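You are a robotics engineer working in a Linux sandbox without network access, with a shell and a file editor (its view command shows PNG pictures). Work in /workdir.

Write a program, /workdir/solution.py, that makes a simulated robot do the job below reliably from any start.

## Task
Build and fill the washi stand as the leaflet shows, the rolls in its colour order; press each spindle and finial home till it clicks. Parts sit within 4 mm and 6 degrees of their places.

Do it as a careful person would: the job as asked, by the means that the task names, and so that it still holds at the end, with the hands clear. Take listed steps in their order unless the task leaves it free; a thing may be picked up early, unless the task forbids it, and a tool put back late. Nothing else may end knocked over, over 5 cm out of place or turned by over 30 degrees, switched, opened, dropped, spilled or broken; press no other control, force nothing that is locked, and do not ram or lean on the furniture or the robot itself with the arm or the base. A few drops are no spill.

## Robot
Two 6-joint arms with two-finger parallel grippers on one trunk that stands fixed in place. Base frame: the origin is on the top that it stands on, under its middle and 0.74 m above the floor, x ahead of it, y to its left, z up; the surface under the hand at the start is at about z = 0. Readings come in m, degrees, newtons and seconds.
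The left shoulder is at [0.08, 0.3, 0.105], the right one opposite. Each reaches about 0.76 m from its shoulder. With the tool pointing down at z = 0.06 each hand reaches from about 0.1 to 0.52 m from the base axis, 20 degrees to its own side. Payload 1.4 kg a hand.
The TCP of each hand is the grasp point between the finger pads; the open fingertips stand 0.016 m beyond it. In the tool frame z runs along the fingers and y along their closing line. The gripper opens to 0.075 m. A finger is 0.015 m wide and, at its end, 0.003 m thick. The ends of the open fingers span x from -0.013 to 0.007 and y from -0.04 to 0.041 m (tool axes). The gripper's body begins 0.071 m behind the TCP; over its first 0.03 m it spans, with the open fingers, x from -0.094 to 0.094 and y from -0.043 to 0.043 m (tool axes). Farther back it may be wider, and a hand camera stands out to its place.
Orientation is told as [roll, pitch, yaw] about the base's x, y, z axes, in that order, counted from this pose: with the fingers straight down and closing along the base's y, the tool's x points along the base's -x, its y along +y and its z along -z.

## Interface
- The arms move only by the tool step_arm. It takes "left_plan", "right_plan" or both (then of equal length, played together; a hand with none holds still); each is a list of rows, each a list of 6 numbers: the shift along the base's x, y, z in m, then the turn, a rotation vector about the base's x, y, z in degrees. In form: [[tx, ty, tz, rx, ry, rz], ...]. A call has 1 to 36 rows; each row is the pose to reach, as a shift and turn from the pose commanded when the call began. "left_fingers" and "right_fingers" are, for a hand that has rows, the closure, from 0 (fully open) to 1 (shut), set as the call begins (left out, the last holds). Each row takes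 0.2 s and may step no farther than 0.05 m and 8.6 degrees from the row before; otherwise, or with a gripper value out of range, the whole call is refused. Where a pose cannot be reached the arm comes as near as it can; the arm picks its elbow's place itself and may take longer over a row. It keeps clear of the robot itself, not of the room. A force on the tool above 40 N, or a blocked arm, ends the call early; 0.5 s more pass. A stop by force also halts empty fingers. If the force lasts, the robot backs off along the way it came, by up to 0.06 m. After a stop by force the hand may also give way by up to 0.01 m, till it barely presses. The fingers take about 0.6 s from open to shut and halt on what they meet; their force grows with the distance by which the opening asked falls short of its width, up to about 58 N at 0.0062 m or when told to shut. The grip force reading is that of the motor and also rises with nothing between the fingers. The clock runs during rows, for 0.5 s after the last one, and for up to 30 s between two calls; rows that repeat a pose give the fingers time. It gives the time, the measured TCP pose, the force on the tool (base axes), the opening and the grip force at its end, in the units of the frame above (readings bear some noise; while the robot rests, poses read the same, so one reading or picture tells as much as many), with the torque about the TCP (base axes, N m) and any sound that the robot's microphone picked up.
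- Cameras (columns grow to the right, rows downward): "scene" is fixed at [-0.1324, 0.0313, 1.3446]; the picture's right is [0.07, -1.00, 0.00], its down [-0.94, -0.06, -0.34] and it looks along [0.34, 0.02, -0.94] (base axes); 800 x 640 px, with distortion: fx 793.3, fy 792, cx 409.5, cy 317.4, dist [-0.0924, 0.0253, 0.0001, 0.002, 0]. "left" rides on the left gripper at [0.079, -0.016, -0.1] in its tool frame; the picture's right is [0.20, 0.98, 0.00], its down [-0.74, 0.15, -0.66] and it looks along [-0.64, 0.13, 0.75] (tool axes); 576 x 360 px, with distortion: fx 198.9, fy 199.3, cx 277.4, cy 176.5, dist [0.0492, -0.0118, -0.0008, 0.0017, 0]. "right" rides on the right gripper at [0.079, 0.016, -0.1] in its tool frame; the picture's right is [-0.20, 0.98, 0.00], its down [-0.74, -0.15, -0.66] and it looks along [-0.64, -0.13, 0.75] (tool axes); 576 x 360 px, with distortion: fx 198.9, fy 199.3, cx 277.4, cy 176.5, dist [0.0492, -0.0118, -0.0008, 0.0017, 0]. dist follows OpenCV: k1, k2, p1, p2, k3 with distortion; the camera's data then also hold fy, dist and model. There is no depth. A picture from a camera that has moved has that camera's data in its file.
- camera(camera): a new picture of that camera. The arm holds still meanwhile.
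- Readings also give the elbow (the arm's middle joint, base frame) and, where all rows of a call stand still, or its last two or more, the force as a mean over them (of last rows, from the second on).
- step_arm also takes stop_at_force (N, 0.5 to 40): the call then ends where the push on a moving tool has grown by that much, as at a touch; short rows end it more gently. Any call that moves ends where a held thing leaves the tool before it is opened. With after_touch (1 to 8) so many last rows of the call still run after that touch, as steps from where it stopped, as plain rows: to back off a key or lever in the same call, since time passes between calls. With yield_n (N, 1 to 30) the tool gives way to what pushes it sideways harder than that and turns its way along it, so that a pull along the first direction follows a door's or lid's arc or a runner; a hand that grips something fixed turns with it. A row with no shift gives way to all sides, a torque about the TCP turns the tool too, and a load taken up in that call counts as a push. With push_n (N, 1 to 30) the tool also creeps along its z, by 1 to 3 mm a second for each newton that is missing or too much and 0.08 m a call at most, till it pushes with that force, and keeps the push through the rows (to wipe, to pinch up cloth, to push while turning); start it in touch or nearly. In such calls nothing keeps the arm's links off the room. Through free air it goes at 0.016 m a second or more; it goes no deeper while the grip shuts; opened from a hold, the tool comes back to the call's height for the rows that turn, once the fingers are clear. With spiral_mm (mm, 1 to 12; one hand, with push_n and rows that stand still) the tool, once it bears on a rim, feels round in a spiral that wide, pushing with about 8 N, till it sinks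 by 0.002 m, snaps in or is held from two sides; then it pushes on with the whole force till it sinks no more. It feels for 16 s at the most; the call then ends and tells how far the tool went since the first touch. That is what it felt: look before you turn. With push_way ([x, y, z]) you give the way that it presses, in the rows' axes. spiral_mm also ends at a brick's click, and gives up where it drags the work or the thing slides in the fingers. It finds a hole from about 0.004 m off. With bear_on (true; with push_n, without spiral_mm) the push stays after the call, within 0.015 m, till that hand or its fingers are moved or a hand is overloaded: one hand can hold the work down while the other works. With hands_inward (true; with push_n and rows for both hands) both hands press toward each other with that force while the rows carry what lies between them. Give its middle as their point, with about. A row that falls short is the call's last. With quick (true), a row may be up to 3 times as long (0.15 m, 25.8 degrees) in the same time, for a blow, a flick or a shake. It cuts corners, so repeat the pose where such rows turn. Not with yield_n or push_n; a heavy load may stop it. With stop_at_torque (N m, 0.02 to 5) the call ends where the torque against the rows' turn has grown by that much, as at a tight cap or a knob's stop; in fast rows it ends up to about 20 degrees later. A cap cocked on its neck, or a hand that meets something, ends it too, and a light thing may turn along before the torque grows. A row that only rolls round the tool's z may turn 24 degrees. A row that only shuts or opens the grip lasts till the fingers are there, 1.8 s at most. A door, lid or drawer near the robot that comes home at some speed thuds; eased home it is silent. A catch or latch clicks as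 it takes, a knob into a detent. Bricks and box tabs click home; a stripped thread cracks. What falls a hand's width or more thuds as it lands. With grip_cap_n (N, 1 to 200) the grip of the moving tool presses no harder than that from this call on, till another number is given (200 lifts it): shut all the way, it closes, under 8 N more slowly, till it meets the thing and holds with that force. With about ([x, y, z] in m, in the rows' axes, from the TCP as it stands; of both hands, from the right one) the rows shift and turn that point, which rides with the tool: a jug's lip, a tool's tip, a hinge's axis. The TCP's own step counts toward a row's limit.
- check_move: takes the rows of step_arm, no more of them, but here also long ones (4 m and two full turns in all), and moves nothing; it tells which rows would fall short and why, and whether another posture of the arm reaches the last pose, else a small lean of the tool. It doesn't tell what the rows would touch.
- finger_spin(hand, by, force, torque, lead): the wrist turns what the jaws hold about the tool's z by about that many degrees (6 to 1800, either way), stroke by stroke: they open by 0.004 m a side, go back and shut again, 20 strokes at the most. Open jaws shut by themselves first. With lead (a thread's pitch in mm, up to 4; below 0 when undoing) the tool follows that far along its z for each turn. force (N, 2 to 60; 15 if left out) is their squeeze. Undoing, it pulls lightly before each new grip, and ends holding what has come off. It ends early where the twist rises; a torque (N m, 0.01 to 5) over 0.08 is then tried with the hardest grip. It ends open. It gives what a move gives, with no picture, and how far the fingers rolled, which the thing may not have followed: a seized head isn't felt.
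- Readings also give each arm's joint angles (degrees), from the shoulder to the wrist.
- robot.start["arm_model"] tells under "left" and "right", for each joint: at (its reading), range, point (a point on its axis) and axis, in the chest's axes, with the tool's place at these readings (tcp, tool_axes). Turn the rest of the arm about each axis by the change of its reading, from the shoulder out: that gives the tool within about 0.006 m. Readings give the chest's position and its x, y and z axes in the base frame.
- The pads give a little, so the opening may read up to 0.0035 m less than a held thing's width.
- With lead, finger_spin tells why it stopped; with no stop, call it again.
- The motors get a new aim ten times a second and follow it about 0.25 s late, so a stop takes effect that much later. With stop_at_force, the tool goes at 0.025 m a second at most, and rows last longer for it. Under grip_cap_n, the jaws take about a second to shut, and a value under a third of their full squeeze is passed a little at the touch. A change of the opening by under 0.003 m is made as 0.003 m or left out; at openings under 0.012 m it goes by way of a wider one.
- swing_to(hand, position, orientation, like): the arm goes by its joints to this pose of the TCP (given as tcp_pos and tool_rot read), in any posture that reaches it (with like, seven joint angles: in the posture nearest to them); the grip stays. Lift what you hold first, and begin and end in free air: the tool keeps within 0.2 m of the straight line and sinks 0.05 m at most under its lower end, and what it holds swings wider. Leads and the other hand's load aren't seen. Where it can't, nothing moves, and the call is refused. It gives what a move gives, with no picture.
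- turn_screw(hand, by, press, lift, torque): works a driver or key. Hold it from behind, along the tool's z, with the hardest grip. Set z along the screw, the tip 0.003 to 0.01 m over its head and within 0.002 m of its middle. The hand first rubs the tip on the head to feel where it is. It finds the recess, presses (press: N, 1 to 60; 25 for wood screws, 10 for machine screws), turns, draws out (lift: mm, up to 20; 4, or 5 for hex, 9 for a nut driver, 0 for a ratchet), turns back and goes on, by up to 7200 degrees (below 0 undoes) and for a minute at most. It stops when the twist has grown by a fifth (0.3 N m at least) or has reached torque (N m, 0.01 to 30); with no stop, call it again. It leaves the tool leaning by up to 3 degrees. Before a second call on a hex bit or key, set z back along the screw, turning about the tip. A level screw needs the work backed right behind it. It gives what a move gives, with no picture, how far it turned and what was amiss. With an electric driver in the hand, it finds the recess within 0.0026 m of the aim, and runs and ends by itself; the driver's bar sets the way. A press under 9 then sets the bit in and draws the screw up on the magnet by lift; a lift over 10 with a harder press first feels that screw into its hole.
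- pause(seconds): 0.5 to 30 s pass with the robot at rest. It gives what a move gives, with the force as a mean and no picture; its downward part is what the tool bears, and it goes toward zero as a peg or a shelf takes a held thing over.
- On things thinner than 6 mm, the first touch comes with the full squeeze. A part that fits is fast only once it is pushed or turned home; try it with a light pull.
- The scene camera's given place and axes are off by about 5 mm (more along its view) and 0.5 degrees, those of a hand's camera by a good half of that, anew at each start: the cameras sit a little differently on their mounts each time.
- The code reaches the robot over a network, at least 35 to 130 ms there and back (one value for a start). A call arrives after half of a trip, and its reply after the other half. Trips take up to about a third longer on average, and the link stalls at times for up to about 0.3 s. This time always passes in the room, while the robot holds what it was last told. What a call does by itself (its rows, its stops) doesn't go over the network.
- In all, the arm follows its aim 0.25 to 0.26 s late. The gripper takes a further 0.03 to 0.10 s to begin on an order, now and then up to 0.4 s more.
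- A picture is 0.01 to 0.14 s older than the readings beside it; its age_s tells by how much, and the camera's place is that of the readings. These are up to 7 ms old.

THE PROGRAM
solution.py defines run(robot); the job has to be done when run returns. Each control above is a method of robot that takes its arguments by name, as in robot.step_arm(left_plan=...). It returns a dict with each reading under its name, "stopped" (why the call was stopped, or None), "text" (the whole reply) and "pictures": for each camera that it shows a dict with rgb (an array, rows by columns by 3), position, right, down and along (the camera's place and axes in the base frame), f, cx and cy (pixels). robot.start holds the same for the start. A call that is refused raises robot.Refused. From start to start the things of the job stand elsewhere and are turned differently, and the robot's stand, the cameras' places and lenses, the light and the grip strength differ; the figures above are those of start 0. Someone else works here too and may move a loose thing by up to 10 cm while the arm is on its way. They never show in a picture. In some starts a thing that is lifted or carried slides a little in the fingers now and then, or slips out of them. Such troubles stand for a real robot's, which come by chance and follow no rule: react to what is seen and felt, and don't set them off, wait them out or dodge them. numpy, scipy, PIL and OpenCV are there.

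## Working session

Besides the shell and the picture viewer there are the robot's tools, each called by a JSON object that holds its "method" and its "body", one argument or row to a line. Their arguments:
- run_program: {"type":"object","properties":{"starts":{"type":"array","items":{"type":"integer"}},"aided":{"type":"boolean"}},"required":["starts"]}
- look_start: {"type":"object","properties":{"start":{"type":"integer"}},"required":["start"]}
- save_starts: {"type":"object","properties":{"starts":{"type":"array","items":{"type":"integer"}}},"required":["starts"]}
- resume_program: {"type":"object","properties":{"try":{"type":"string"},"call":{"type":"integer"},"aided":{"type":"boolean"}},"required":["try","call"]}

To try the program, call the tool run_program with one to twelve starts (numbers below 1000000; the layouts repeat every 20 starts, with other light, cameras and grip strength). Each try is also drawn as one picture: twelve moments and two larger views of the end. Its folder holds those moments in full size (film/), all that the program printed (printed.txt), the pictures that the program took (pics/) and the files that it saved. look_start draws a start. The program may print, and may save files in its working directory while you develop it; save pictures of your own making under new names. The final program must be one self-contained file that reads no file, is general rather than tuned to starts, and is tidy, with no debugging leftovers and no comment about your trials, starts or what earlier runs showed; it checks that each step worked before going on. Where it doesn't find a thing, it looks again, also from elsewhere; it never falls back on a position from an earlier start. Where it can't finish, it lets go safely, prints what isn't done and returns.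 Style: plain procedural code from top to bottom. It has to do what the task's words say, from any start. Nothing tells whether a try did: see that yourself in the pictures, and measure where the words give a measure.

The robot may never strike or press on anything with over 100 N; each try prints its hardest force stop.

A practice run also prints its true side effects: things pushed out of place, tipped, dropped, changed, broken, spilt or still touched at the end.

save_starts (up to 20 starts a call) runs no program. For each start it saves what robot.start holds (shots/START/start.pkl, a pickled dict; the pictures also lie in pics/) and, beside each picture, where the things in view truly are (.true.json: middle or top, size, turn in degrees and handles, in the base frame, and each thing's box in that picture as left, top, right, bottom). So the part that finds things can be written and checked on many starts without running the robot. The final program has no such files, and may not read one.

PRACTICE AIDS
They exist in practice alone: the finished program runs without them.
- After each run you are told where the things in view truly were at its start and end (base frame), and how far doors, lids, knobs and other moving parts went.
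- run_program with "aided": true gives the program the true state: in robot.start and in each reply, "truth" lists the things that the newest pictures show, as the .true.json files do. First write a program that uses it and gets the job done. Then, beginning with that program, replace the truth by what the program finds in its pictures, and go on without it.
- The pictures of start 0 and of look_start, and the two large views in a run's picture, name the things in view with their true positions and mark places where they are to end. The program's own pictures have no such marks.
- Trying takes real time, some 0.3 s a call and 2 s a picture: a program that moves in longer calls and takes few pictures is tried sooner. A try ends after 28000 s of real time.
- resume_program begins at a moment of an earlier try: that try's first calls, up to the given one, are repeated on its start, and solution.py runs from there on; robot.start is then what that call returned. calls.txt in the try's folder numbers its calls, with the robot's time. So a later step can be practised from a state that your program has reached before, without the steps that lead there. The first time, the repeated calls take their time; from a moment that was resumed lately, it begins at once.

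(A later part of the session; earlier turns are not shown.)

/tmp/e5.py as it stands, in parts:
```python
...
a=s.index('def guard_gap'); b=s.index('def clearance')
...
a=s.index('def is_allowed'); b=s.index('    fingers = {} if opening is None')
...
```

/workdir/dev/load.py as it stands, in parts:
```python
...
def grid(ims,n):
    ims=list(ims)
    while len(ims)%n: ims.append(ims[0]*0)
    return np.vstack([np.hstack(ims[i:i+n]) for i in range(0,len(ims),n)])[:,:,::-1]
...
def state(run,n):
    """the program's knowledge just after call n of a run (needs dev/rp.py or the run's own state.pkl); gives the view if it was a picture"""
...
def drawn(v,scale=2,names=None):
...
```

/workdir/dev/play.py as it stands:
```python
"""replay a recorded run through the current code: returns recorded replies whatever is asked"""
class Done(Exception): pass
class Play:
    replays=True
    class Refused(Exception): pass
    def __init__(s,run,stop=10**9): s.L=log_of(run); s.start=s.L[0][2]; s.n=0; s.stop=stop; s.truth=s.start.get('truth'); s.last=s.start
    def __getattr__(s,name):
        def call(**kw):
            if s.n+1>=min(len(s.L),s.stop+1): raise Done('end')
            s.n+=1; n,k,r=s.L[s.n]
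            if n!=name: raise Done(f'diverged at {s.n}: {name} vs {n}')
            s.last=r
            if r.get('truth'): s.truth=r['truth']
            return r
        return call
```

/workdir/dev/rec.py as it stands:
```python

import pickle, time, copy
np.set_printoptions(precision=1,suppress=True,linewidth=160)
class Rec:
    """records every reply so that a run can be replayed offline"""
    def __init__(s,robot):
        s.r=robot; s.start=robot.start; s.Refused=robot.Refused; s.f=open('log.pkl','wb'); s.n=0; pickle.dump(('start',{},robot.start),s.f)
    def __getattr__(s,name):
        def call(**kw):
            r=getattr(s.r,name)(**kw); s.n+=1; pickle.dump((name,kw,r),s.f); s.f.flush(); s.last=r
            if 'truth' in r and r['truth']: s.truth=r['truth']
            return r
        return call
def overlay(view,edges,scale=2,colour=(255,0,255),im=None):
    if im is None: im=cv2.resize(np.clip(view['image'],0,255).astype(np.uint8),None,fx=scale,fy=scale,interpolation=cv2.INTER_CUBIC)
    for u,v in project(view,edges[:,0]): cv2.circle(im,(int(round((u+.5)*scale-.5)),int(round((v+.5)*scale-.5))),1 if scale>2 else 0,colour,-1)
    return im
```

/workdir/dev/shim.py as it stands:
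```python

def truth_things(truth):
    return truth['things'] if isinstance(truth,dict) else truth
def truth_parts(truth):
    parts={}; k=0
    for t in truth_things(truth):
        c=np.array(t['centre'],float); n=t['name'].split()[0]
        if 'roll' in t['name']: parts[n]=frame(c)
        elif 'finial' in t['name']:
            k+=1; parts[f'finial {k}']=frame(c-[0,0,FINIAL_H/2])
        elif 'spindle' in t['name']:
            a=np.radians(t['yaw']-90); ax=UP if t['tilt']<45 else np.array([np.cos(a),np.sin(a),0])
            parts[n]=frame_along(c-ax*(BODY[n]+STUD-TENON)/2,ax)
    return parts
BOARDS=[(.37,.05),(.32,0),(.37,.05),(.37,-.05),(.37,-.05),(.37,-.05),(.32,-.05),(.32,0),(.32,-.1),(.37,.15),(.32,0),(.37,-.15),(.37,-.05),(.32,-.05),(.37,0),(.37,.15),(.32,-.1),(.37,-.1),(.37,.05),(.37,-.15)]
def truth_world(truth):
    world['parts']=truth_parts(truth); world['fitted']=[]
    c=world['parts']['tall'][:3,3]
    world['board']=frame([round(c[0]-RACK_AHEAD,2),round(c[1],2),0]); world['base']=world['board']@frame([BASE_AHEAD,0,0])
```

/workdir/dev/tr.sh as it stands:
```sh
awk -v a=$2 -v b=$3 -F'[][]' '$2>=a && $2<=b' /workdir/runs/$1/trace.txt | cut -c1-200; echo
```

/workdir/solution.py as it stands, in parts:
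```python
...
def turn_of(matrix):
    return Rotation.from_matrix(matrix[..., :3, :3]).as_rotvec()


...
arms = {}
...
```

View /tmp/a.png

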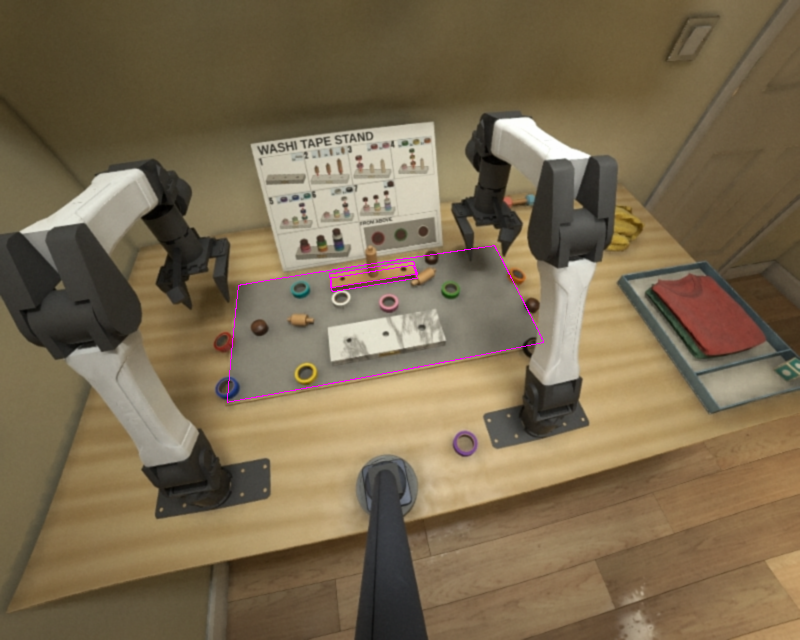

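```bash
cd /workdir; cat dev/rp.py; cat dev/trace.py | head -80; bash dev/tr.sh 029_start99 0 100 | grep -E "look|spot|!!" | cut -c1-160 | head -70
```

```text
"""replay a run with the solution that made it; keeps the state at the measure_hold / chosen calls"""
import sys,io,contextlib,glob,pickle,copy
sys.path.insert(0,'/workdir/dev')
def replay(sol,run,stop,hooks=None,quiet=True):
    G={}; exec(compile(open(sol).read(),sol,'exec'),G)
    def log_of(run):
        out=[]
        with open(glob.glob(f'/workdir/runs/{run}/log.pkl')[0],'rb') as f:
            while True:
                try: out.append(pickle.load(f))
                except EOFError: return out
    G['log_of']=log_of; exec(open('/workdir/dev/play.py').read(),G)
    robot=G['Play'](run,stop)
    for name,h in (hooks or {}).items():
        def mk(f,h):
            def g(*a,**k):
                r=f(*a,**k); h(G,robot.n,r,*a); return r
            return g
        G[name]=mk(G[name],h)
    with contextlib.redirect_stdout(io.StringIO()) if quiet else contextlib.nullcontext():
        try: G['run'](robot)
        except G['Done'] as e: G['why']=str(e)
    return G
if __name__=='__main__':
    # usage: rp.py sol run stop  -> /tmp/state_<run>.pkl with every look's view and state
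    S={}
    def keep(G,n,r,*a):
        v=a[0] if isinstance(a[0],dict) else r
        S[n]=({k:x for k,x in v.items() if k in ('name','camera','blockers','focal','centre','lens','tool','settled')},copy.deepcopy(G['world']),copy.deepcopy(G['arms']))
    def keep2(G,n,r,*a): S[n]=(None,copy.deepcopy(G['world']),copy.deepcopy(G['arms']))
    G=replay(sys.argv[1],sys.argv[2],int(sys.argv[3]),{'look':keep,'measure_hold':keep,'send':keep2,'scene_view':lambda G,n,r,*a:keep(G,n,r,r)}); print(G.get('why'))
    pickle.dump(S,open(f'/tmp/state_{sys.argv[2]}.pkl','wb'))

def _trace():
    import functools, builtins
    G=globals(); S={'robot':None}
    def P(*a):
        if 'f' not in S: S['f']=open('/dev/null' if hasattr(type(S['robot']),'replays') else 'trace.txt','w')
        builtins.print(f"[{S['robot'].n if S['robot'] else 0}]",*a,flush=True,file=S['f'])
    def P2(*a): P('!!',*a); builtins.print(f"[{S['robot'].n if S['robot'] else 0}]",*a,flush=True)
    G['print']=P2; G['_S']=S
    def wrap(name,after):
        f=G[name]
        def g(*a,**k):
            S.setdefault('in',[]).append(name); t=time.process_time()
            try: r=f(*a,**k)
            finally: S['in'].pop(); S.setdefault('cpu',{}); S['cpu'][name]=S['cpu'].get(name,0)+time.process_time()-t
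            after(r,*a,**k); return r
        G[name]=g
    mm=lambda v:(np.asarray(v)*1000).round(1)
    def fit_(r,view,*a):
        S['fit']=r; S.setdefault('fits',[]).append(r)
    wrap('fit',fit_)
    def sv(r,view,h): S['sv']=f"{S['fit']['count']}/{S['fit']['share']:.2f} {np.degrees(np.linalg.norm(S['fit']['step'][:3])):.1f}d {np.linalg.norm(S['fit']['step'][3:])*1000:.1f}mm"
    wrap('settle_view',sv)
    def fs(r,view,*a): S['st']=f"{r['count']}/{r['merit']:.2f}"
    wrap('fit_stand',fs)
    wrap('look',lambda v,robot,h:P('   look',h[0],S['sv'],'stand',S.get('st'),'' if v['settled'] else 'UNSETTLED'))
    wrap('follow_stand',lambda r,v:r and P('STAND MOVED',mm(world['base'][:2,3])))
    def pm(m,name,*a,**k):
        P(' plan',name,f"{m['merit']:.2f}",*([m['hand'],'at',mm(middle_of(name,world['parts'][name])),'ax',world['parts'][name][:3,2].round(2).tolist(),f"lean {np.degrees(np.arctan2(*(-world['parts'][name][:3,2]@m['tool'][:3,[0,2]]))):.0f} w{m['width']*1000:.0f} o{m['opening']*1000:.0f}",'RELAY' if m['rest'] is not None else ''] if 'hand' in m else []))
    wrap('plan_move',pm)
    def fr(r,view,name,*a):
        if not any(x in S['in'] for x in ('spot_parts',)): P(f"   refit {r['score']:.0f} m{r['merit']:.2f} c{r['colour']:.2f}",mm(r['step'][3:]))
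    wrap('fit_resting',fr)
    wrap('spot_parts',lambda r,v,names,c,reach,odd=False,m=():names and P('   spot',v['name'],'odd' if odd else '',r if len(r)<9 else len(r),'missing',missing_parts()))
    def mh(r,view,h,d=1):
        a,_,b=S['fits'][-3:]; H=arms[h]['holds'][1]; P(f"   hold {a['count']} m{a['merit']:.2f}/{b['merit']:.2f} s{a['share']:.2f} shift",None if r is None else round(r*1000,1))
    wrap('measure_hold',mh)
    wrap('feel_round',lambda r,robot,h,rad:P('  feel',rad,'off',mm((true_tool(h)@arms[h]['holds'][1])[:3,3]-place_of(arms[h]['holds'][0])[0][:3,3])))
    def sk(r,robot,h,height,force):
        name,H=arms[h]['holds']; T=true_tool(h)@H
        P('  sink',f'{height*1000:.0f} short {r*1000:.1f}','off',mm(T[:3,3]-place_of(name)[0][:3,3]),'F',arms[h]['force'])
    wrap('sink',sk)
    wrap('press',lambda r,robot,h:P('  press',world['clicked'],f"lever {strain(h,true_tool(h),place_of(arms[h]['holds'][0])[0][:3,3]):.3f} h {off_place(h)[2]*1000:.1f} F",S.get('F'),'after',arms[h]['force']))
    def st(r,robot,h,*a,**k):
        if 'press' in S['in'] and (r.get('heard') or arms[h]['force'][2]>28): S['F']=arms[h]['force']
        if r.get('heard') or r['stopped']: P('  HEARD' if r.get('heard') else '  STOP',r.get('heard'),r['stopped'],S['in'])
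    wrap('send',st)
    def ip(r,view,name): P(f"   in place {name} {bool(r)} {S['fit']['count']} m{S['fit']['merit']:.2f}",mm(S['fit']['step'][3:]),f"c{S.get('cm',0):.2f}")
    wrap('colour_match',lambda r,*a:S.update(cm=r))
    wrap('is_in_place',ip)
    wrap('is_allowed',lambda r,*a:r or P('  NOT ALLOWED',getattr(S['robot'],'last',{}).get('text','')[:200]))
    wrap('close_on',lambda r,robot,h,name,tool,w,*a:P('  gripped',name,arms[h]['opening'],'off',mm(difference(tool,true_tool(h))[3:])))
    wrap('route',lambda *a:None); wrap('best_take',lambda r,n,p:None)
    wrap('add_part',lambda r,robot,name:P('DONE',name,'t',round(time.process_time())))
    run0=G['run']
    def run(robot):
        S['robot']=robot=robot if hasattr(type(robot),'replays') else Rec(robot)
        try: run0(robot)
        finally: P('cpu',{k:round(v) for k,v in S['cpu'].items() if v>3},round(time.process_time()))
    G['run']=run
_trace()
[0]    spot scene  15 missing ['finial 3']
[3]    spot scene  [] missing ['finial 3']
[5]    look r 575/0.85 5.6d 16.0mm stand 209/0.92 
[7]    look r 537/0.85 0.3d 4.8mm stand 209/0.92 
[9]    look r 664/0.85 0.2d 5.0mm stand 209/0.92 
[11]    look r 96/0.94 0.7d 5.0mm stand 0/0.00 
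[11]    spot right  [] missing ['finial 3']
[14]    look l 522/0.64 6.1d 20.9mm stand 0/0.00 
[16]    look l 656/0.78 0.7d 18.6mm stand 0/0.00 
[18]    look l 557/0.45 1.5d 13.8mm stand 0/0.00 
[20]    look l 327/0.64 0.4d 5.5mm stand 93/0.97 
[20]    spot left  [] missing ['finial 3']
[22]    look l 170/0.83 0.2d 1.8mm stand 0/0.00 
[22]    spot left  [] missing ['finial 3']
[25]    look r 432/0.82 0.4d 3.7mm stand 195/0.97 
[25]    spot right  [] missing ['finial 3']
[27]    look r 507/0.77 0.4d 1.4mm stand 122/0.98 
[27]    spot right  [] missing ['finial 3']
[29]    look r 377/0.80 0.5d 2.8mm stand 0/0.00 
[29]    spot right  [] missing ['finial 3']
[32]    look l 318/0.61 1.2d 5.2mm stand 154/0.42 
[32]    spot left  [] missing ['finial 3']
[35]    look r 562/0.85 0.5d 1.0mm stand 218/0.97 
[35]    spot right  [] missing ['finial 3']
[37]    look r 369/0.80 0.3d 2.3mm stand 0/0.00 
[37]    spot right  [] missing ['finial 3']
[39]    look r 113/0.95 0.1d 0.8mm stand 0/0.00 
[39]    spot right  ['finial 3'] missing []
[41]    look r 298/0.85 0.4d 2.7mm stand 0/0.00 
[41]    spot right  ['tall', 'teal', 'short'] missing ['finial 2']
[43]    look r 448/0.72 0.3d 1.7mm stand 0/0.00 
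[43]    spot right  ['pink', 'teal', 'tall', 'finial 2', 'medium'] missing ['short']
[43]    spot right odd [] missing ['short']
[47]    look r 516/0.66 0.3d 1.2mm stand 0/0.00 
[54]    look r 539/0.68 0.3d 1.6mm stand 0/0.00 
[56]    look r 560/0.81 0.2d 2.4mm stand 269/0.91 
[62]    look r 566/0.85 0.1d 1.2mm stand 277/0.90 
[74]    look r 588/0.89 0.3d 1.6mm stand 279/0.90 
[89]    look r 581/0.90 0.3d 1.3mm stand 279/0.92 
[92]    look r 466/0.76 0.0d 3.7mm stand 0/0.00 
[92]    spot right  ['short'] missing ['teal', 'finial 2']
[97]    look l 206/0.39 3.1d 29.4mm stand 0/0.00 UNSETTLED
[97]    spot left  ['teal'] missing ['short', 'finial 2']
[97]    spot left odd [] missing ['short', 'finial 2']
[97] !! short: it is not where it was
[99]    spot scene  [] missing ['short']
```

```bash
cd /workdir; export OMP_NUM_THREADS=1 OPENBLAS_NUM_THREADS=1; ls runs/029_start99; time python3 dev/rp.py solution.py 029_start99 118; cat > /tmp/v1.py <<'E'
exec(open('/workdir/dev/load.py').read())
ims=[]
for n in (14,16,18,32,97,116):
    v=state('029_start99',n); ims.append(drawn(v,1))
    print(n,v['name'],v.get('settled'),np.round(v['tool'][:3,3],3),np.round(np.degrees(turn_of(v['tool'])),0),np.round(np.degrees(arms['left']['errors']),1))
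cv2.imwrite('/tmp/a.png',grid(ims,2))
E
python3 /tmp/v1.py
```

```text
calls.txt
film
film.png
log.pkl
pics
printed.txt
solution.py
trace.txt
end
14 left True [ 0.25 -0.07  0.2 ] [ 79. 126. -19.] [-0.6 -1.7 -0.5 -2.6  3.6  2.  -0.1 -0.2  0.1  0.6 -0.3  0.  -0.5  0.3 -0.3 -0.1 -0.  -0.  -0.  -0.  -0.   0.1  0.  -0.   0.  -0. ]
16 left True [ 0.25 -0.15  0.13] [ 30. 149.  -7.] [ 0.3 -0.6 -0.6 -3.2  3.3  2.8 -0.1 -0.4  0.1  1.3 -1.4 -0.5  0.3 -0.  -0.1  0.3 -0.  -0.   0.1  0.  -0.1  0.2  0.   0.  -0.  -0. ]
18 left True [ 0.29 -0.1   0.13] [125. 102. -31.] [-0.8 -1.1 -0.5 -2.3  4.   1.5 -0.1 -0.4  0.2  0.9 -1.3 -0.2  0.4  0.2 -0.2  0.7 -0.1 -0.1  0.1  0.1  0.1  0.1 -0.4 -0.  -0.  -0. ]
32 left True [ 0.14 -0.17  0.14] [118.  95. -40.] [-0.6 -0.  -1.1 -2.9  3.7  1.7 -0.  -0.5  0.2  0.7 -1.2 -0.3  0.1  0.4 -0.1  0.6 -0.1 -0.2 -0.  -0.1 -0.3 -0.6  0.2 -0.  -0.  -0. ]
97 left False [ 0.5  -0.04  0.07] [-84. 137. -36.] [-0.6 -0.  -1.1 -2.9  3.7  1.7 -0.  -0.5  0.2  0.7 -1.2 -0.3  0.1  0.4 -0.1  0.6 -0.1 -0.  -0.  -0.  -0.  -0.   0.  -0.  -0.  -0. ]
116 left False [ 0.14 -0.17  0.14] [117.  97. -39.] [-0.6 -0.3 -0.5 -3.3  3.7  1.6 -0.  -0.5  0.2  0.7 -1.2 -0.3  0.1  0.4 -0.   0.8 -0.1 -0.  -0.  -0.   0.  -0.   0.  -0.  -0.   0. ]
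real	1m41.285s
user	1m2.669s
sys	0m1.268s
```

View /tmp/a.png

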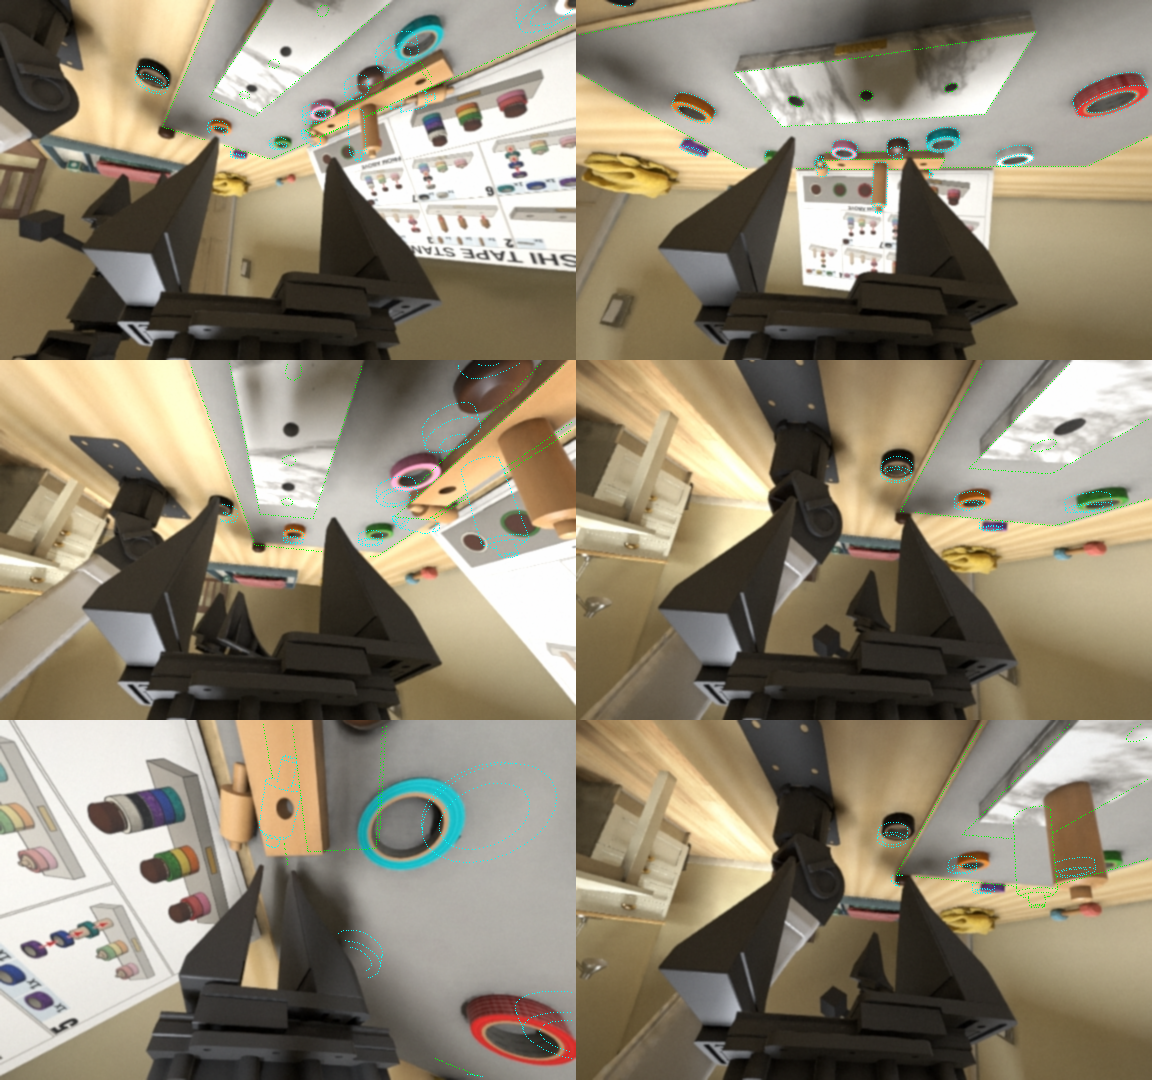

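```bash
cd /workdir; sed -n 1,245p src/20_edges.py; sed -n '/^def true_tool/,/^def settle_view/p' src/30_arms.py
```

```text
# ---------------------------------------------------------------- outlines
# An outline is an array of rows: a point on an edge, the step to the next such point, and
# the way into the wood.  The longer that last is, up to 1, the more the edge is sought as a
# border of wood rather than as any change of colour.

def line(start, end, wood=np.zeros(3)):
    start, end = np.asarray(start, float), np.asarray(end, float)
    count = max(int(np.linalg.norm(end - start) / 0.0015), 2)
    points = start + np.outer((np.arange(count) + 0.5) / count, end - start)
    return np.stack(np.broadcast_arrays(points, (end - start) / count, wood), 1)


def circle(centre, radius):
    count = max(int(radius * 5000), 16)
    angle = np.arange(count) * 2 * np.pi / count
    out = radius * np.column_stack([np.cos(angle), np.sin(angle), 0 * angle])
    return np.stack([out + centre, np.cross(UP, out) * 2 * np.pi / count, 0 * out], 1)


def rectangle(half, height, wood_inside=0):
    corners = np.array([(1, 1, 1), (-1, 1, 1), (-1, -1, 1), (1, -1, 1)]) * [*half, height]
    return np.vstack([line(a, b, wood_inside * np.cross(UP, unit(b - a)))
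                      for a, b in zip(corners, np.roll(corners, -1, 0))])


def carried(pose, outline):
    return outline @ pose[:3, :3].T + np.outer([1, 0, 0], pose[:3, 3])


def part_outline(name, pose, eye, wood=0.0):
    """A part's rims and flanks as seen from the eye or, as a border of wood, its silhouette."""
    eye = place(inverse(pose), eye)
    toward = unit(eye * [1, 1, 0])
    edges, rim = [], None
    for z0, z1, r0, r1 in SECTIONS[kind_of(name)]:
        pieces = [circle(z * UP, r) for z, r in [(z0, r0), (z1, r1)] if (z, r) != rim]
        rim = z1, r1
        graze = (r0 + (r1 - r0) * (eye[2] - z0) / (z1 - z0)) / (np.hypot(*eye[:2]) + 1e-9)
        for side in (1, -1) if abs(graze) < 1 else ():
            out = graze * toward + side * np.sqrt(1 - graze**2) * np.cross(UP, toward)
            pieces.append(line(r0 * out + z0 * UP, r1 * out + z1 * UP))
        edges.append(np.vstack(pieces))
        edges[-1][:, 2] = wood * unit(UP * (z0 + z1) / 2 - edges[-1][:, 0])
    edges = np.vstack(edges)
    if kind_of(name) == 'roll':
        return carried(pose, np.vstack([edges, circle(UP * np.sign(eye[2]) * ROLL_H / 2, ROLL_BORE)]))
    if not wood:
        return carried(pose, edges)
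    behind = edges[:, 0] + 0.1 * unit(edges[:, 0] - eye)
    return carried(pose, edges[~hidden(behind, eye, part_solids(name, np.eye(4)), -0.0003)])


def board_outline(board):
    mat = rectangle(np.subtract(BOARD_HALF, MAT_RIM), MAT_TOP, -1)
    rack = np.vstack([rectangle(RACK_HALF, height, 1) for height in (MAT_TOP + 0.001, RACK_TOP)])
    return carried(board, np.vstack([mat, carried(frame([RACK_AHEAD, 0, 0]), rack)]))


def base_outline(base):
    holes = [circle([0, HOLE_AT[size], BASE_TOP], TENON_R[size] + 0.0002) for size in SPINDLES]
    return carried(base, np.vstack([rectangle(BASE_HALF, BASE_TOP)] + holes))


# ---------------------------------------------------------------- pictures

def slopes_of(image):
    return cv2.Sobel(image, -1, 1, 0) / 8, cv2.Sobel(image, -1, 0, 1) / 8


def with_wood(view, wood):
    """The view with this map of where the wood is."""
    rise = np.dstack(slopes_of(wood))
    rise /= np.maximum(np.linalg.norm(rise, axis=-1, keepdims=True), 0.04)
    return dict(view, wood=wood, grain=np.dstack([view['grain'][..., :2], rise]))


def make_view(name, picture):
    """A picture with its camera's pose, smoothed colours and the direction of its edges."""
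    left, _, right = np.linalg.svd(np.column_stack(
        [picture['right'], picture['down'], picture['along']]))
    image = cv2.GaussianBlur(picture['rgb'].astype(np.float32), (0, 0), 0.6)
    du, dv = slopes_of(image)
    uu, uv, vv = (du * du).sum(-1), (du * dv).sum(-1), (dv * dv).sum(-1)
    level = np.linalg.norm(image, axis=-1) + 60
    weight = np.minimum(np.sqrt(uu + vv) / level / 0.05, 1) / (uu + vv + 1e-6)
    view = {'name': name, 'camera': frame(picture['position'], left @ right), 'image': image,
            'grain': np.dstack([(uu - vv) * weight, 2 * uv * weight]), 'blockers': [],
            'focal': np.array([picture['f'], picture.get('fy', picture['f'])]),
            'centre': np.array([picture['cx'], picture['cy']]),
            'lens': np.array(picture.get('dist', np.zeros(5)), float)}
    return with_wood(view, image @ np.float32([1, 0.2, -1.2]) / level)


def project(view, points):
    local = (points - view['camera'][:3, 3]) @ view['camera'][:3, :3]
    x, y = np.moveaxis(local[..., :2] / np.maximum(local[..., 2:], 1e-3), -1, 0)
    k1, k2, p1, p2, k3 = view['lens']
    r2 = np.minimum(x * x + y * y, 3.2)
    gain = 1 + k1 * r2 + k2 * r2**2 + k3 * r2**3
    bent = np.stack([x * gain + 2 * p1 * x * y + p2 * (r2 + 2 * x * x),
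                     y * gain + 2 * p2 * x * y + p1 * (r2 + 2 * y * y)], -1)
    return bent * view['focal'] + view['centre']


def in_picture(view, points):
    pixels, (height, width) = project(view, points), view['image'].shape[:2]
    ahead = (points - view['camera'][:3, 3]) @ view['camera'][:3, 2] > 0.02
    return ahead & (pixels > 3).all(-1) & (pixels < (width - 4, height - 4)).all(-1)


def sample(image, pixels):
    """The image's values at a table of pixel positions."""
    pixels = pixels.astype(np.float32)
    return cv2.remap(image, pixels[..., 0], pixels[..., 1], cv2.INTER_LINEAR,
                     borderMode=cv2.BORDER_REPLICATE)


def visible_edges(view, outline, solids):
    """The stretches of an outline that can be seen, thinned to a point every few pixels."""
    outline = outline[in_picture(view, outline[:, 0])]
    pixels = project(view, outline[:, 0])
    length = np.linalg.norm(project(view, outline[:, 0] + outline[:, 1]) - pixels, axis=1)
    outline = outline[np.diff(np.floor(np.cumsum(np.minimum(length / 2.5, 1))), prepend=0) > 0]
    eye = view['camera'][:3, 3]
    return outline[~hidden(outline[:, 0], eye, solids, -0.0002)
                   & ~hidden(outline[:, 0], eye, view['blockers'], 0.0015)]


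def as_seen(view, edges):
    """Pixels and normals of edge points, and on which side of each the wood is, if any."""
    pixels = project(view, edges[:, 0])
    normals = unit(project(view, edges[:, 0] + 0.1 * edges[:, 1]) - pixels)[:, ::-1] * [-1, 1]
    into_wood = project(view, edges[:, 0] + 0.001 * edges[:, 2]) - pixels
    return pixels, normals, np.sign((into_wood * normals).sum(1)) * np.linalg.norm(edges[:, 2], axis=1)


def grain_wanted(normals, wood):
    """What the picture's grain should be at edge points."""
    doubled = np.column_stack([normals[:, 0]**2 - normals[:, 1]**2, 2 * normals.prod(1)])
    return np.hstack([doubled * (1 - np.abs(wood))[:, None], normals * wood[:, None]]).astype(np.float32)


def pixel_slopes(view, points, pivot):
    """How the points' pixels follow a nudge about the pivot."""
    motions = [np.cross(axis, points - pivot) for axis in np.eye(3)] + list(np.eye(3))
    return np.stack([project(view, points + 1e-5 * motion) - project(view, points)
                     for motion in motions], -1) / 1e-5


def edge_offsets(view, pixels, normals, wood, reach):
    """How far along each normal the picture has an edge, and how plain that edge is."""
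    steps = np.arange(-reach - 1, reach + 1.01, 0.5)
    across = pixels[:, None] + steps[:, None] * normals[:, None]
    along = normals[:, None, ::-1] * [1, -1]
    colours, woods = (sum(sample(view[layer], across + k * along) for k in (-1, 0, 1)) / 3
                      for layer in ('image', 'wood'))
    change = np.linalg.norm(colours[:, 2:] - colours[:, :-2], axis=-1)
    change /= np.linalg.norm(colours, axis=-1).mean(1, keepdims=True) + 60
    change = (1 - np.abs(wood))[:, None] * change + wood[:, None] * (woods[:, 2:] - woods[:, :-2])
    inner = change[:, 1:-1]
    peaks = (inner >= change[:, :-2]) & (inner >= change[:, 2:])
    merit = peaks * np.minimum(inner, 0.12) * np.exp(-(steps[2:-2] / (0.85 * reach))**2)
    best, rows = merit.argmax(1), np.arange(len(pixels))
    before, top, after = (change[rows, best + k] for k in range(3))
    between = 0.25 * np.clip((before - after) / np.minimum(before - 2 * top + after, -1e-9), -1, 1)
    return steps[best + 2] + between, np.clip((top * peaks.any(1) - 0.015) / 0.04, 0, 1)


def rough_fit(view, edges, pivot, spread):
    """Search the nudges within the spread for the one that lays most edges on the picture's."""
    edges = edges[::len(edges) // 300 + 1]
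    pixels, normals, wood = as_seen(view, edges)
    wanted = grain_wanted(normals, wood).ravel() / len(edges)
    slopes = pixel_slopes(view, edges[:, 0], pivot) @ np.linalg.cholesky(spread)
    span = np.sqrt((slopes**2).sum((1, 2)).mean())
    chance = np.random.default_rng(0)
    tries = np.vstack([np.zeros(6), 1.2 * chance.normal(size=(int(min(100 * span**1.5, 8000)), 6))])
    for stage in range(int(np.clip(span, 4, 9))):
        blur = np.clip(span * 0.25 * 0.7**stage, 0.7, 4)
        grain = cv2.GaussianBlur(view['grain'], (0, 0), blur) * np.hypot(1, 0.6 * blur)
        moved = pixels + (tries @ slopes.reshape(-1, 6).T).reshape(len(tries), -1, 2)
        merit = sample(grain, moved).reshape(len(tries), -1) @ wanted - 0.002 * (tries**2).sum(1)
        best = tries[np.argsort(-merit)[:20]]
        # New tries scatter least in the directions that shift the picture most.
        stiffness = np.einsum('nik,nil->kl', slopes, slopes) / len(edges) / blur**2 + 3 * np.eye(6)
        scatter = chance.multivariate_normal(np.zeros(6), np.linalg.inv(stiffness), 600)
        tries = np.vstack([best, np.repeat(best, 30, 0) + scatter * chance.random((600, 1))])
    return np.linalg.cholesky(spread) @ best[0]


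def fit(view, edges_after, pivot, spread):
    """Nudge a model, within a spread (a covariance), till its edges lie on the picture's.

    edges_after(motion) gives the model's visible edges after a motion.  The result has that
    motion, its step, what the picture tells about the step (an information matrix), the
    number of edge points and the share of them that the picture bears out.
    """
    step, edges = np.zeros(6), edges_after(np.eye(4))
    result = {'motion': np.eye(4), 'step': step, 'told': np.zeros((6, 6)), 'count': 0, 'share': 0, 'merit': 0}
    if len(edges) < 12:
        return result
    step = rough_fit(view, edges, pivot, spread)
    for reach in (2.5, 1.5):
        start = nudge(step, pivot)
        edges = edges_after(start)
        if len(edges) < 12:
            return result
        edges = carried(inverse(start), edges)
        for _ in range(4):
            moved = carried(nudge(step, pivot), edges)
            pixels, normals, wood = as_seen(view, moved)
            offsets, plain = edge_offsets(view, pixels, normals, wood, reach)
            weights = plain / (1 + (offsets / (0.45 * reach))**2)**2
            rows = np.einsum('nik,ni->nk', pixel_slopes(view, moved[:, 0], pivot + step[3:]), normals)
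            told = rows.T @ (weights[:, None] * rows)
            step = np.linalg.solve(told + np.linalg.inv(spread),
                                   told @ step + rows.T @ (weights * offsets))
    return {'motion': nudge(step, pivot), 'step': step, 'told': told, 'count': len(edges),
            'share': np.mean((plain > 0.3) & (np.abs(offsets) < 0.8)),
            'merit': (sample(view['grain'], pixels[None])[0] * grain_wanted(normals, wood)).sum(1).mean()}


def spread_of(degrees, millimetres, axes=np.eye(3)):
    """A covariance of turns and shifts about and along the given axes."""
    spread = np.zeros((6, 6))
    spread[:3, :3] = axes @ np.diag(np.radians(np.broadcast_to(degrees, 3))**2) @ axes.T
    spread[3:, 3:] = axes @ np.diag((np.broadcast_to(millimetres, 3) / 1000)**2) @ axes.T
    return spread


def middle_of(name, pose):
    sections = SECTIONS[kind_of(name)]
    return place(pose, UP * (sections[0][0] + sections[-1][1]) / 2)


def fit_part(view, name, pose, spread, solids, wood=0.0, pivot=None):
    """Fit one part among other solids; the result also has its pose."""
    def edges_after(motion):
        outline = part_outline(name, motion @ pose, view['camera'][:3, 3], wood)
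        return visible_edges(view, outline, part_solids(name, motion @ pose) + solids)
    result = fit(view, edges_after, middle_of(name, pose) if pivot is None else pivot, spread)
    return dict(result, pose=result['motion'] @ pose)


def true_tool(hand, joints=None, errors=None):
    """Where the tool truly is when the joints read like this (left out: now)."""
    joints = arms[hand]['joints'] if joints is None else joints
    errors = arms[hand]['errors'] if errors is None else errors
    zeros, twist, offset, foot, sag, play, slack = np.split(errors, [6, 9, 12, 15, 17, 23])
    points = arm_chain(hand, joints)[1][..., :2]
    levers = np.linalg.norm(points[..., -1:, :] - points[..., :2, :], axis=-1) - 0.25
    tool = arm_chain(hand, joints + zeros + play + (sag * levers) @ np.eye(6)[1:3])[0]
    return frame(foot + slack) @ tool @ frame(offset, turn(twist))


def joints_for(hand, tool):
    """The joint readings at which the tool truly has this pose."""
    joints = arm_joints(hand, tool)
    for _ in range(4):
        joints = arm_joints(hand, tool @ inverse(true_tool(hand, joints))
                            @ arm_chain(hand, joints)[0])
    return joints


def as_read(hand, tool):
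    """About the pose that a hand reads when it truly has this one."""
    return tool @ inverse(true_tool(hand, arm_joints(hand, tool))) @ tool


def seat_of(size):
    """The pose of a spindle that is home in the base."""
    return world['base'] @ frame([0, HOLE_AT[size], BASE_TOP])


def rack_pose(aside):
    """The pose of a spindle that stands in the rack, so far from its middle."""
    return world['board'] @ frame([RACK_AHEAD, aside, RACK_TOP])


def place_of(name):
    """A part's pose on the finished stand, and how far above that it comes clear."""
    for size in SPINDLES:
        if name == size:
            return seat_of(size), TENON
        if name == FINIALS[size]:
            return raised(seat_of(size), BODY[size]), STUD
        if name in ROLLS[size]:
            below = ROLLS[size].index(name) * ROLL_H
            return raised(seat_of(size), below + ROLL_H / 2), BODY[size] + STUD - below


def loose_parts():
    return [name for name in PARTS if name not in world['fitted'] + held_parts()]


def missing_parts():
    return [name for name in loose_parts() if name not in world['parts']]


def held_parts():
    return [arm['holds'][0] for arm in arms.values() if arm['holds']]


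def table_solids(but=()):
    """The board with its rack, the base and the parts that are not in a hand."""
    solids = [slab(world['board'], BOARD_HALF, MAT_TOP), slab(world['base'], BASE_HALF, BASE_TOP),
              slab(world['board'] @ frame([RACK_AHEAD, 0, 0]), RACK_HALF, RACK_TOP)]
    for name, pose in world['parts'].items():
        if name not in but and name not in held_parts():
            solids += part_solids(name, pose)
    return solids


def leaflet():
    """The leaflet on its easel behind the board."""
    return hull(place(world['board'], [(LEAFLET_AHEAD + x, y, z) for y in (-0.24, 0.24)
                                       for x, z in [(-0.003, 0), (0.138, 0.27), (0.3, 0.27), (0.3, 0)]]))


def furniture():
    """The leaflet, the camera mast and the arms' feet."""
    mast = [rod(0 * UP, 0.04 * UP, 0.05), rod(0 * UP, 0.09 * UP, 0.04), rod(0 * UP, MAST_TOP, 0.03)]
    feet = [solid for y in (0.3, -0.3) for solid in
            (rod(np.array([0.06, y, 0]), np.array([0.06, y, 0.14]), 0.048),
             slab(frame([0.06, y, 0]), (0.036, 0.1), 0.02))]
    return [leaflet()] + mast + feet


def arm_solids(hand, tool=None):
    tool = true_tool(hand) if tool is None else tool
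    links = arm_chain(hand, arm_joints(hand, tool))[1]
    return ([rod(a - 0.04 * unit(b - a), b + 0.04 * unit(b - a), 0.045) for a, b in zip(links, links[1:])]
            + [box(tool, (-0.097, -0.065, -0.19), (0.01, 0.065, 0.02)),
               box(tool, (0, -0.04, -0.135), (0.11, 0.04, -0.08))])


def fit_mount(view, hand):
    """Find the camera's true pose on the tool from the outline of the fingers in its picture."""
    given = inverse(arms[hand]['read']) @ view['camera']
    chains = [(chain + [0, arms[hand]['opening'] / 2, 0]) * [1, side, 1]
              for side in (1, -1) for chain in (FINGER_FRONT, FINGER_BACK)]
    outline = np.vstack([line(a, b)[2:-2] for chain in chains for a, b in zip(chain, chain[1:])])
    result = fit(dict(view, camera=given), lambda motion: carried(motion, outline),
                 given[:3, 3], spread_of(0.3, 3))
    arms[hand].update(given=given, mount=inverse(result['motion']) @ given)


def settle_view(view, hand):
```

```bash
cd /workdir; sed -n '1,/^def true_tool/p' src/30_arms.py; cat src/40_motion.py
```

```text
# ---------------------------------------------------------------- what is known

world = {'board': None, 'base': None,      # their poses
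         'parts': {},                       # the pose of each part that has been found
         'fitted': [],                      # the parts that are on the stand for good
         'handled': set(),                  # the parts that have been gripped
         'last seen': {},                   # where parts went missing
         'mirages': [],                     # where parts seemed to be, but were not
         'bad grips': [],                   # hands and tool poses that did not get hold of a part
         'clicked': False,                  # whether the part in hand has clicked
         'hand': None,                      # the hand that worked last
         'grey': {}}                        # the mat's colour to each camera
arms = {}

# An arm's errors: joint zeros, tool turn and shift, foot shift and sag, which stay, and the
# play of the joints and the tool, which changes with every move.
LASTING = np.r_[np.radians([1, 1.5, 1.5, 2.5, 2.5, 2.5, 0.4, 0.4, 0.4]), [0.008] * 6, 0.02, 0.02]
PASSING = np.r_[np.radians([0.15, 0.15, 0.2, 0.3, 0.3, 0.3]), [0.0008] * 3]


def note_pose(hand, read):
    """Take in the pose that a hand reads; what was known of its play fades as it moves."""
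    joints, sizes = arm_joints(hand, read), np.r_[LASTING, PASSING]
    arm = arms.setdefault(hand, {'joints': joints, 'errors': 0 * sizes, 'doubt': np.diag(sizes**2),
                                 'holds': None, 'trued': False, 'hemmed in': False})
    kept = np.ones(len(sizes))
    kept[len(LASTING):] = np.exp(-np.abs(joints - arm['joints']).max() / 0.1 - 0.05)
    arm.update(read=read, joints=joints, errors=arm['errors'] * kept,
               doubt=arm['doubt'] * np.outer(kept, kept) + np.diag((1 - kept**2) * sizes**2))


def take_readings(reply):
    world['clicked'] |= any(word in str(reply.get('heard')) for word in ('snap', 'click'))
    for hand in SIDE:
        if hand + '_tcp_pos' in reply:
            axes = Rotation.from_euler('xyz', reply[hand + '_tool_rot'], degrees=True).as_matrix()
            note_pose(hand, frame(reply[hand + '_tcp_pos'], axes @ TOOL_DOWN))
            arms[hand].update(opening=reply[hand + '_width'], force=np.array(reply[hand + '_wrist_force']))
    return reply


def true_tool(hand, joints=None, errors=None):
# ---------------------------------------------------------------- keeping clear

def skin(corners, spacing):
    """Points spread over the surface of a convex piece."""
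    points = []
    for triangle in corners[ConvexHull(corners).simplices]:
        count = int(np.linalg.norm(triangle - triangle[[1, 2, 0]], axis=1).max() / 0.002) + 1
        points += [np.array([a, b, count - a - b]) @ triangle / count
                   for a in range(count + 1) for b in range(count + 1 - a)]
    kept, points = list(corners), np.array(points)
    gaps = np.linalg.norm(points[:, None] - corners, axis=-1).min(1)
    while gaps.max() > spacing:
        kept.append(points[gaps.argmax()])
        gaps = np.minimum(gaps, np.linalg.norm(points - kept[-1], axis=1))
    return np.array(kept)


FINGER_SKIN = np.vstack([skin(piece, spacing) for piece, spacing
                         in zip(gripper_pieces(0), (0.005, 0.007, 0.011))])
PALM_SKIN = skin(gripper_pieces(0)[-1], 0.018)


def hand_balls(hand, opening, holds=None):
    """The hand, its camera and what it holds, as balls (x, y, z, radius) in the tool frame."""
    finger = FINGER_SKIN + [0, opening / 2, 0]
    points = np.vstack([finger, finger * [1, -1, 1], PALM_SKIN])
    if holds:
        rims = [circle(z * UP, r)[::6, 0] for z0, z1, r0, r1 in SECTIONS[kind_of(holds[0])]
                for z, r in zip(np.linspace(z0, z1, 4), np.linspace(r0, r1, 4))]
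        points = np.vstack([points, place(holds[1], np.vstack(rims))])
    camera = np.array([0.086, -0.017 * SIDE[hand], -0.106])
    stalk = [np.r_[point, 0.01] for point in np.linspace([0, 0, -0.1], camera, 5)]
    motor = [(-CRANK, 0, z, 0.04) for z in (-0.12, -0.15, -0.18)]
    return np.vstack([np.column_stack([points, np.zeros(len(points))]), stalk, motor,
                      np.r_[camera, CAMERA_R]])


def room_solids(hand, other_tool=None):
    """All that a hand has to keep clear of beside the known things of the job."""
    table = ('hull', np.array([[0, 0, 1.0, 0]]))
    unknown = [rack_pose(0)] if 'tall' in missing_parts() else []
    return ([table] + furniture() + arm_solids(OTHER[hand], other_tool)
            + [solid for pose in unknown for solid in part_solids('tall', pose)])


def guard_gap(hand, tools, opening):
    """For each tool pose, how much nearer to its own body the robot would let the hand come."""
    balls = np.array([(x, side * (y + 500 * opening), z, radius) for side in (1, -1)
                      for x, y, z, radius in [(-3, 0, -1, 8), (-7, 10, -61, 14), (-75, 4, -66, 21)]]
                     + [(81, -20 * SIDE[hand], -121, 12)]) / 1000
    tools = as_read(hand, tools)
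    own = arm_chain(hand, arm_joints(hand, tools))[1][..., None, :, :]
    points = np.concatenate([place(tools, balls[:, :3]), own[..., 2, :]], -2)
    radii = np.r_[balls[:, 3], 0.065]
    other = arm_chain(OTHER[hand], parked_joints(OTHER[hand]))[1]
    rods = [(links[..., 0, :], links[..., 1, :], 0.053) for links in (own, other)]
    rods += [(0 * UP, 0.024 * UP, 0.061), (0 * UP, 0.088 * UP, 0.037), (0 * UP, MAST_TOP, 0.028)]
    for y in (0.3, -0.3):
        rods += [((0.064, y - 0.078, 0.038), (0.064, y + 0.078, 0.038), 0.044),
                 ((0.069, y, 0), (0.069, y, 0.143), 0.042)]
    gaps = []
    for start, end, radius in rods:
        way, out = np.subtract(end, start), points - start
        share = np.clip((out * way).sum(-1) / (way * way).sum(-1), 0, 1)
        gaps.append(np.linalg.norm(out - share[..., None] * way, axis=-1) - radius - radii)
    return np.min(gaps, (0, -1))


def leeway(hand, tools, opening):
    """Degrees left to the nearest joint limit, or less where the hand nears the robot's body."""
    return np.minimum(joint_room(arm_joints(hand, tools)), 4 + 600 * guard_gap(hand, tools, opening))


def clearance(hand, tools, balls, solids):
    """For each tool pose, the least gap between the hand or its forearm and the solids."""
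    if not len(tools):
        return np.zeros(0)
    links = arm_chain(hand, arm_joints(hand, tools))[1]
    forearm = np.concatenate([np.linspace(links[:, 1], links[:, 2], 6, axis=1), links[:, 3:]], 1)
    points = np.concatenate([place(tools, balls[:, :3]), forearm], 1)
    return (distance_to(points, solids) - np.r_[balls[:, 3], [0.045] * 7]).min(1)


# ---------------------------------------------------------------- moving

def as_plan(hand, poses, origin=None):
    """The rows that take a hand through poses, as it would read them, from where it is or an origin."""
    origin = arms[hand]['read'] if origin is None else origin
    steps = np.array([difference(pose, origin) for pose in poses])
    return {hand + '_plan': np.hstack([steps[:, 3:], np.degrees(steps[:, :3])]).tolist()}


def send(robot, hand, poses, origin=None, **options):
    reply = take_readings(robot.step_arm(**as_plan(hand, poses, origin), **options))
    arms[hand]['hemmed in'] = 'would meet' in reply['text']
    if arms[hand]['holds'] and arms[hand]['opening'] < arms[hand]['gripped'] - 0.005:
        lose(hand)
    return reply


def lose(hand):
    """Note that a part has left the fingers, and where."""
    name, held = arms[hand]['holds']
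    arms[hand]['holds'] = None
    world['parts'].pop(name, None)
    world['last seen'][name] = middle_of(name, true_tool(hand) @ held)
    raise Failed('it slipped from the fingers')


def closure(opening):
    return float(np.clip(1 - opening / FULL_OPENING, 0, 1))


def set_fingers(robot, hand, opening, force=200):
    return send(robot, hand, [arms[hand]['read']], grip_cap_n=force, **{hand + '_fingers': closure(opening)})


def in_strides(poses, stride):
    """So few of a dense run of poses that no row is much longer than the stride or 7 degrees."""
    turns = np.linalg.norm(turn_of(poses[1:, :3, :3] @ np.swapaxes(poses[:-1, :3, :3], 1, 2)), axis=1)
    shifts = np.linalg.norm(np.diff(poses[:, :3, 3], axis=0), axis=1)
    gone = np.r_[0, np.cumsum(np.maximum(shifts / stride, turns / np.radians(7)))]
    count = int(gone[-1]) + 1
    return poses[np.abs(gone[:, None] - np.linspace(0, gone[-1], count + 1)[1:]).argmin(0)]


def through(corners, count):
    return np.vstack([np.linspace(a, b, count) for a, b in zip(corners, corners[1:])])


def route(hand, goal, opening):
    """Joint angles to pass on a way to the goal that keeps clear of everything."""
    arm = arms[hand]
    start, end = arm_joints(hand, true_tool(hand)), arm_joints(hand, goal)
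    opening = max(opening, arm['opening'])
    balls, solids = hand_balls(hand, opening, arm['holds']), table_solids() + room_solids(hand)
    ends = np.array([true_tool(hand), goal])

    def gaps(tools):
        return np.minimum(clearance(hand, tools, balls, solids), guard_gap(hand, tools, opening))

    at_ends = gaps(ends) - 0.003
    lift, chance = np.radians([0, -1, 0, 0, 0, 0]), np.random.default_rng(0)
    ways = [[start, start + a * lift, end + b * lift, end]
            for a in (0, 6, 12, 20, 30) for b in (0, 6, 12, 20, 30)]
    for scatter in chance.normal(size=(150, 6)) * [0.4, 0.3, 0.4, 0.4, 0.4, 0.4]:
        middle = np.clip((start + end) / 2 + 15 * lift + scatter, JOINT_LOW + 0.1, JOINT_HIGH - 0.1)
        ways.append([start, start + 8 * lift, middle, end + 8 * lift, end])
    ways.sort(key=lambda way: np.linalg.norm(np.diff(way, axis=0), axis=1).sum())
    for margin in (0.03, 0.015, 0.004):
        for way in ways:
            tools = in_strides(arm_chain(hand, through(way, 100))[0], 0.02)
            away = np.linalg.norm(tools[:, None, :3, 3] - ends[:, :3, 3], axis=-1)
            needed = np.minimum((at_ends + 0.15 * away).min(1), margin)
            if all((gaps(tools[k::3]) > needed[k::3]).all() for k in range(min(3, len(tools)))):
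                return way
    raise Failed(f'the {hand} arm has no clear way')


def readings_along(hand, way, count):
    """A dense run of the poses that a hand should read along a way."""
    joints = joints_for(hand, arm_chain(hand, through(way, count))[0])
    return arm_chain(hand, np.clip(joints, JOINT_LOW + 0.01, JOINT_HIGH - 0.01))[0]


def is_free(robot, hand, poses):
    """Whether the robot would let a hand pass through these poses without meeting itself."""
    return 'would meet' not in robot.check_move(**as_plan(hand, poses))['text']


def is_in_reach(robot, hand, poses, origin):
    """Whether a hand that was last sent to the origin can be sent all the way through these poses."""
    return 'fall short' not in robot.check_move(**as_plan(hand, poses, origin))['text']


def is_allowed(robot, hand, above, tool, spare):
    """Whether there is a way down to a tool pose, with so much to spare toward the robot's body."""
    try:
        poses = in_strides(readings_along(hand, route(hand, above, 0), 100), 0.02)
    except Failed:
        return False
    around = frame(spare * np.array([(1, 0, 0), (0, 1, 0), (-1, 0, 0), (0, -1, 0), (1, 0, 0)]))
    return is_free(robot, hand, [*poses[np.linspace(0, len(poses) - 1, 24).round().astype(int)],
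                                 *around @ as_read(hand, above), *around @ as_read(hand, tool)])


def back_away(robot, hand):
    """Take a hand that has come too near the robot's body a little way off, where it is let."""
    arm = arms[hand]
    shifts = frame(0.025 * unit(np.array([(x, y, z) for x in (-1, 0, 1) for y in (-1, 0, 1)
                                          for z in (0.1, 1)])))
    tools = shifts @ true_tool(hand)
    gaps = clearance(hand, tools, hand_balls(hand, arm['opening'], arm['holds']),
                     table_solids() + room_solids(hand))
    for k in np.argsort(-5 * np.minimum(gaps, 0.003) - guard_gap(hand, tools, arm['opening'])):
        if is_free(robot, hand, [shifts[k] @ arm['read']]):
            send(robot, hand, [shifts[k] @ arm['read']] * 2)
            return


def travel(robot, hand, goal, opening=None):
    """Take a hand through free air to a pose, first straight up if it is among things."""
    arm = arms[hand]
    if arm['hemmed in']:
        back_away(robot, hand)
    lifts = raised(true_tool(hand), np.arange(0, 0.13, 0.01))
    gaps = clearance(hand, lifts, hand_balls(hand, arm['opening'], arm['holds']),
                     table_solids() + room_solids(hand))
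    clear = (np.minimum(gaps, 0.01) - (leeway(hand, lifts, arm['opening']) < 0)).argmax()
    if clear:
        glide(robot, hand, lifts[clear])
    fingers = {} if opening is None else {hand + '_fingers': closure(opening)}
    way = route(hand, goal, opening or 0)
    poses, origin = in_strides(readings_along(hand, way, 400), 0.04), arm['read']
    for rows in np.array_split(np.concatenate([poses, poses[-1:]]), len(poses) // 36 + 1):
        reply, origin = send(robot, hand, rows, origin, **fingers), rows[-1]
        if reply['stopped']:
            send(robot, hand, [arm['read']] * 3)
            raise Failed(f"the {hand} arm was stopped: {reply['stopped']}")
        if np.linalg.norm(difference(origin, arm['read'])[3:]) > 0.03:
            raise Failed(f'the {hand} arm did not get there')


def glide(robot, hand, goal, stride=0.02, **options):
    """Take a hand straight to a pose."""
    read = arms[hand]['read']
    change = difference(arm_chain(hand, joints_for(hand, goal))[0], read)
    count = int(max(np.linalg.norm(change[3:]) / stride, np.linalg.norm(change[:3]) / 0.1)) + 1
    shares = np.minimum(np.arange(1, min(count + 2, 37)) / count, 1)
    return send(robot, hand, [nudge(change * share, read[:3, 3]) @ read for share in shares], **options)


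def settle(robot, hand, goal, within=0.001, tries=6):
    """Correct a hand's pose till the soft joints have brought it to the goal."""
    for _ in range(tries):
        off = difference(goal, true_tool(hand))
        if np.linalg.norm(off[3:] * [1, 1, 0.6]) < within and np.linalg.norm(off[:3]) < 0.02:
            return
        glide(robot, hand, goal)


def shift(robot, hand, height):
    """Move a hand's command straight up or down, wherever the hand has got to."""
    count = int(abs(height) / 0.02) + 1
    shares = np.minimum(np.arange(1, count + 2) / count, 1)
    return send(robot, hand, raised(arms[hand]['read'], height * shares))


def parked_joints(hand):
    """A drawn-in posture, swung away from the stand."""
    swing = SIDE[hand] * np.clip(0.3 + 3 * SIDE[hand] * world['board'][1, 3], 0.3, 0.9)
    return np.r_[swing, np.radians([-28, 118, 72, 0, 0])]


def parked(hand):
    return arm_chain(hand, parked_joints(hand))[0]


def park(robot, hand):
    if np.linalg.norm(difference(parked(hand), true_tool(hand))[3:]) > 0.03:
        travel(robot, hand, parked(hand))


def viewpoint(hand, spot, distance, swing=0.0):
    """A tool pose with room around it from which the hand's camera sees a spot, or None."""
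    outward = np.arctan2(spot[1] - 0.3 * SIDE[hand], spot[0] - 0.06)
    turns, tilts, extra = np.mgrid[-0.9:0.91:0.3, -0.1:0.9:0.15, 0:0.13:0.04].reshape(3, -1)
    tools = frame(spot, tool_axes(outward + swing + turns, tilts)) @ frame(np.outer(distance + extra, -UP))
    solids = table_solids() + room_solids(hand, parked(OTHER[hand]))
    gap = clearance(hand, tools, hand_balls(hand, FULL_OPENING), solids)
    possible = (leeway(hand, tools, FULL_OPENING) > 10) & (gap > 0.035)
    neighbours = [solid for solid in table_solids()[3:] if distance_to(spot, [solid]) > 0.02]
    blocked = hidden((tools @ arms[hand]['mount'])[:, :3, 3], spot, neighbours, 0.015)
    cost = np.abs(turns) + np.abs(tilts - 0.2) + 8 * extra + blocked
    return tools[possible][cost[possible].argmin()] if possible.any() else None
```

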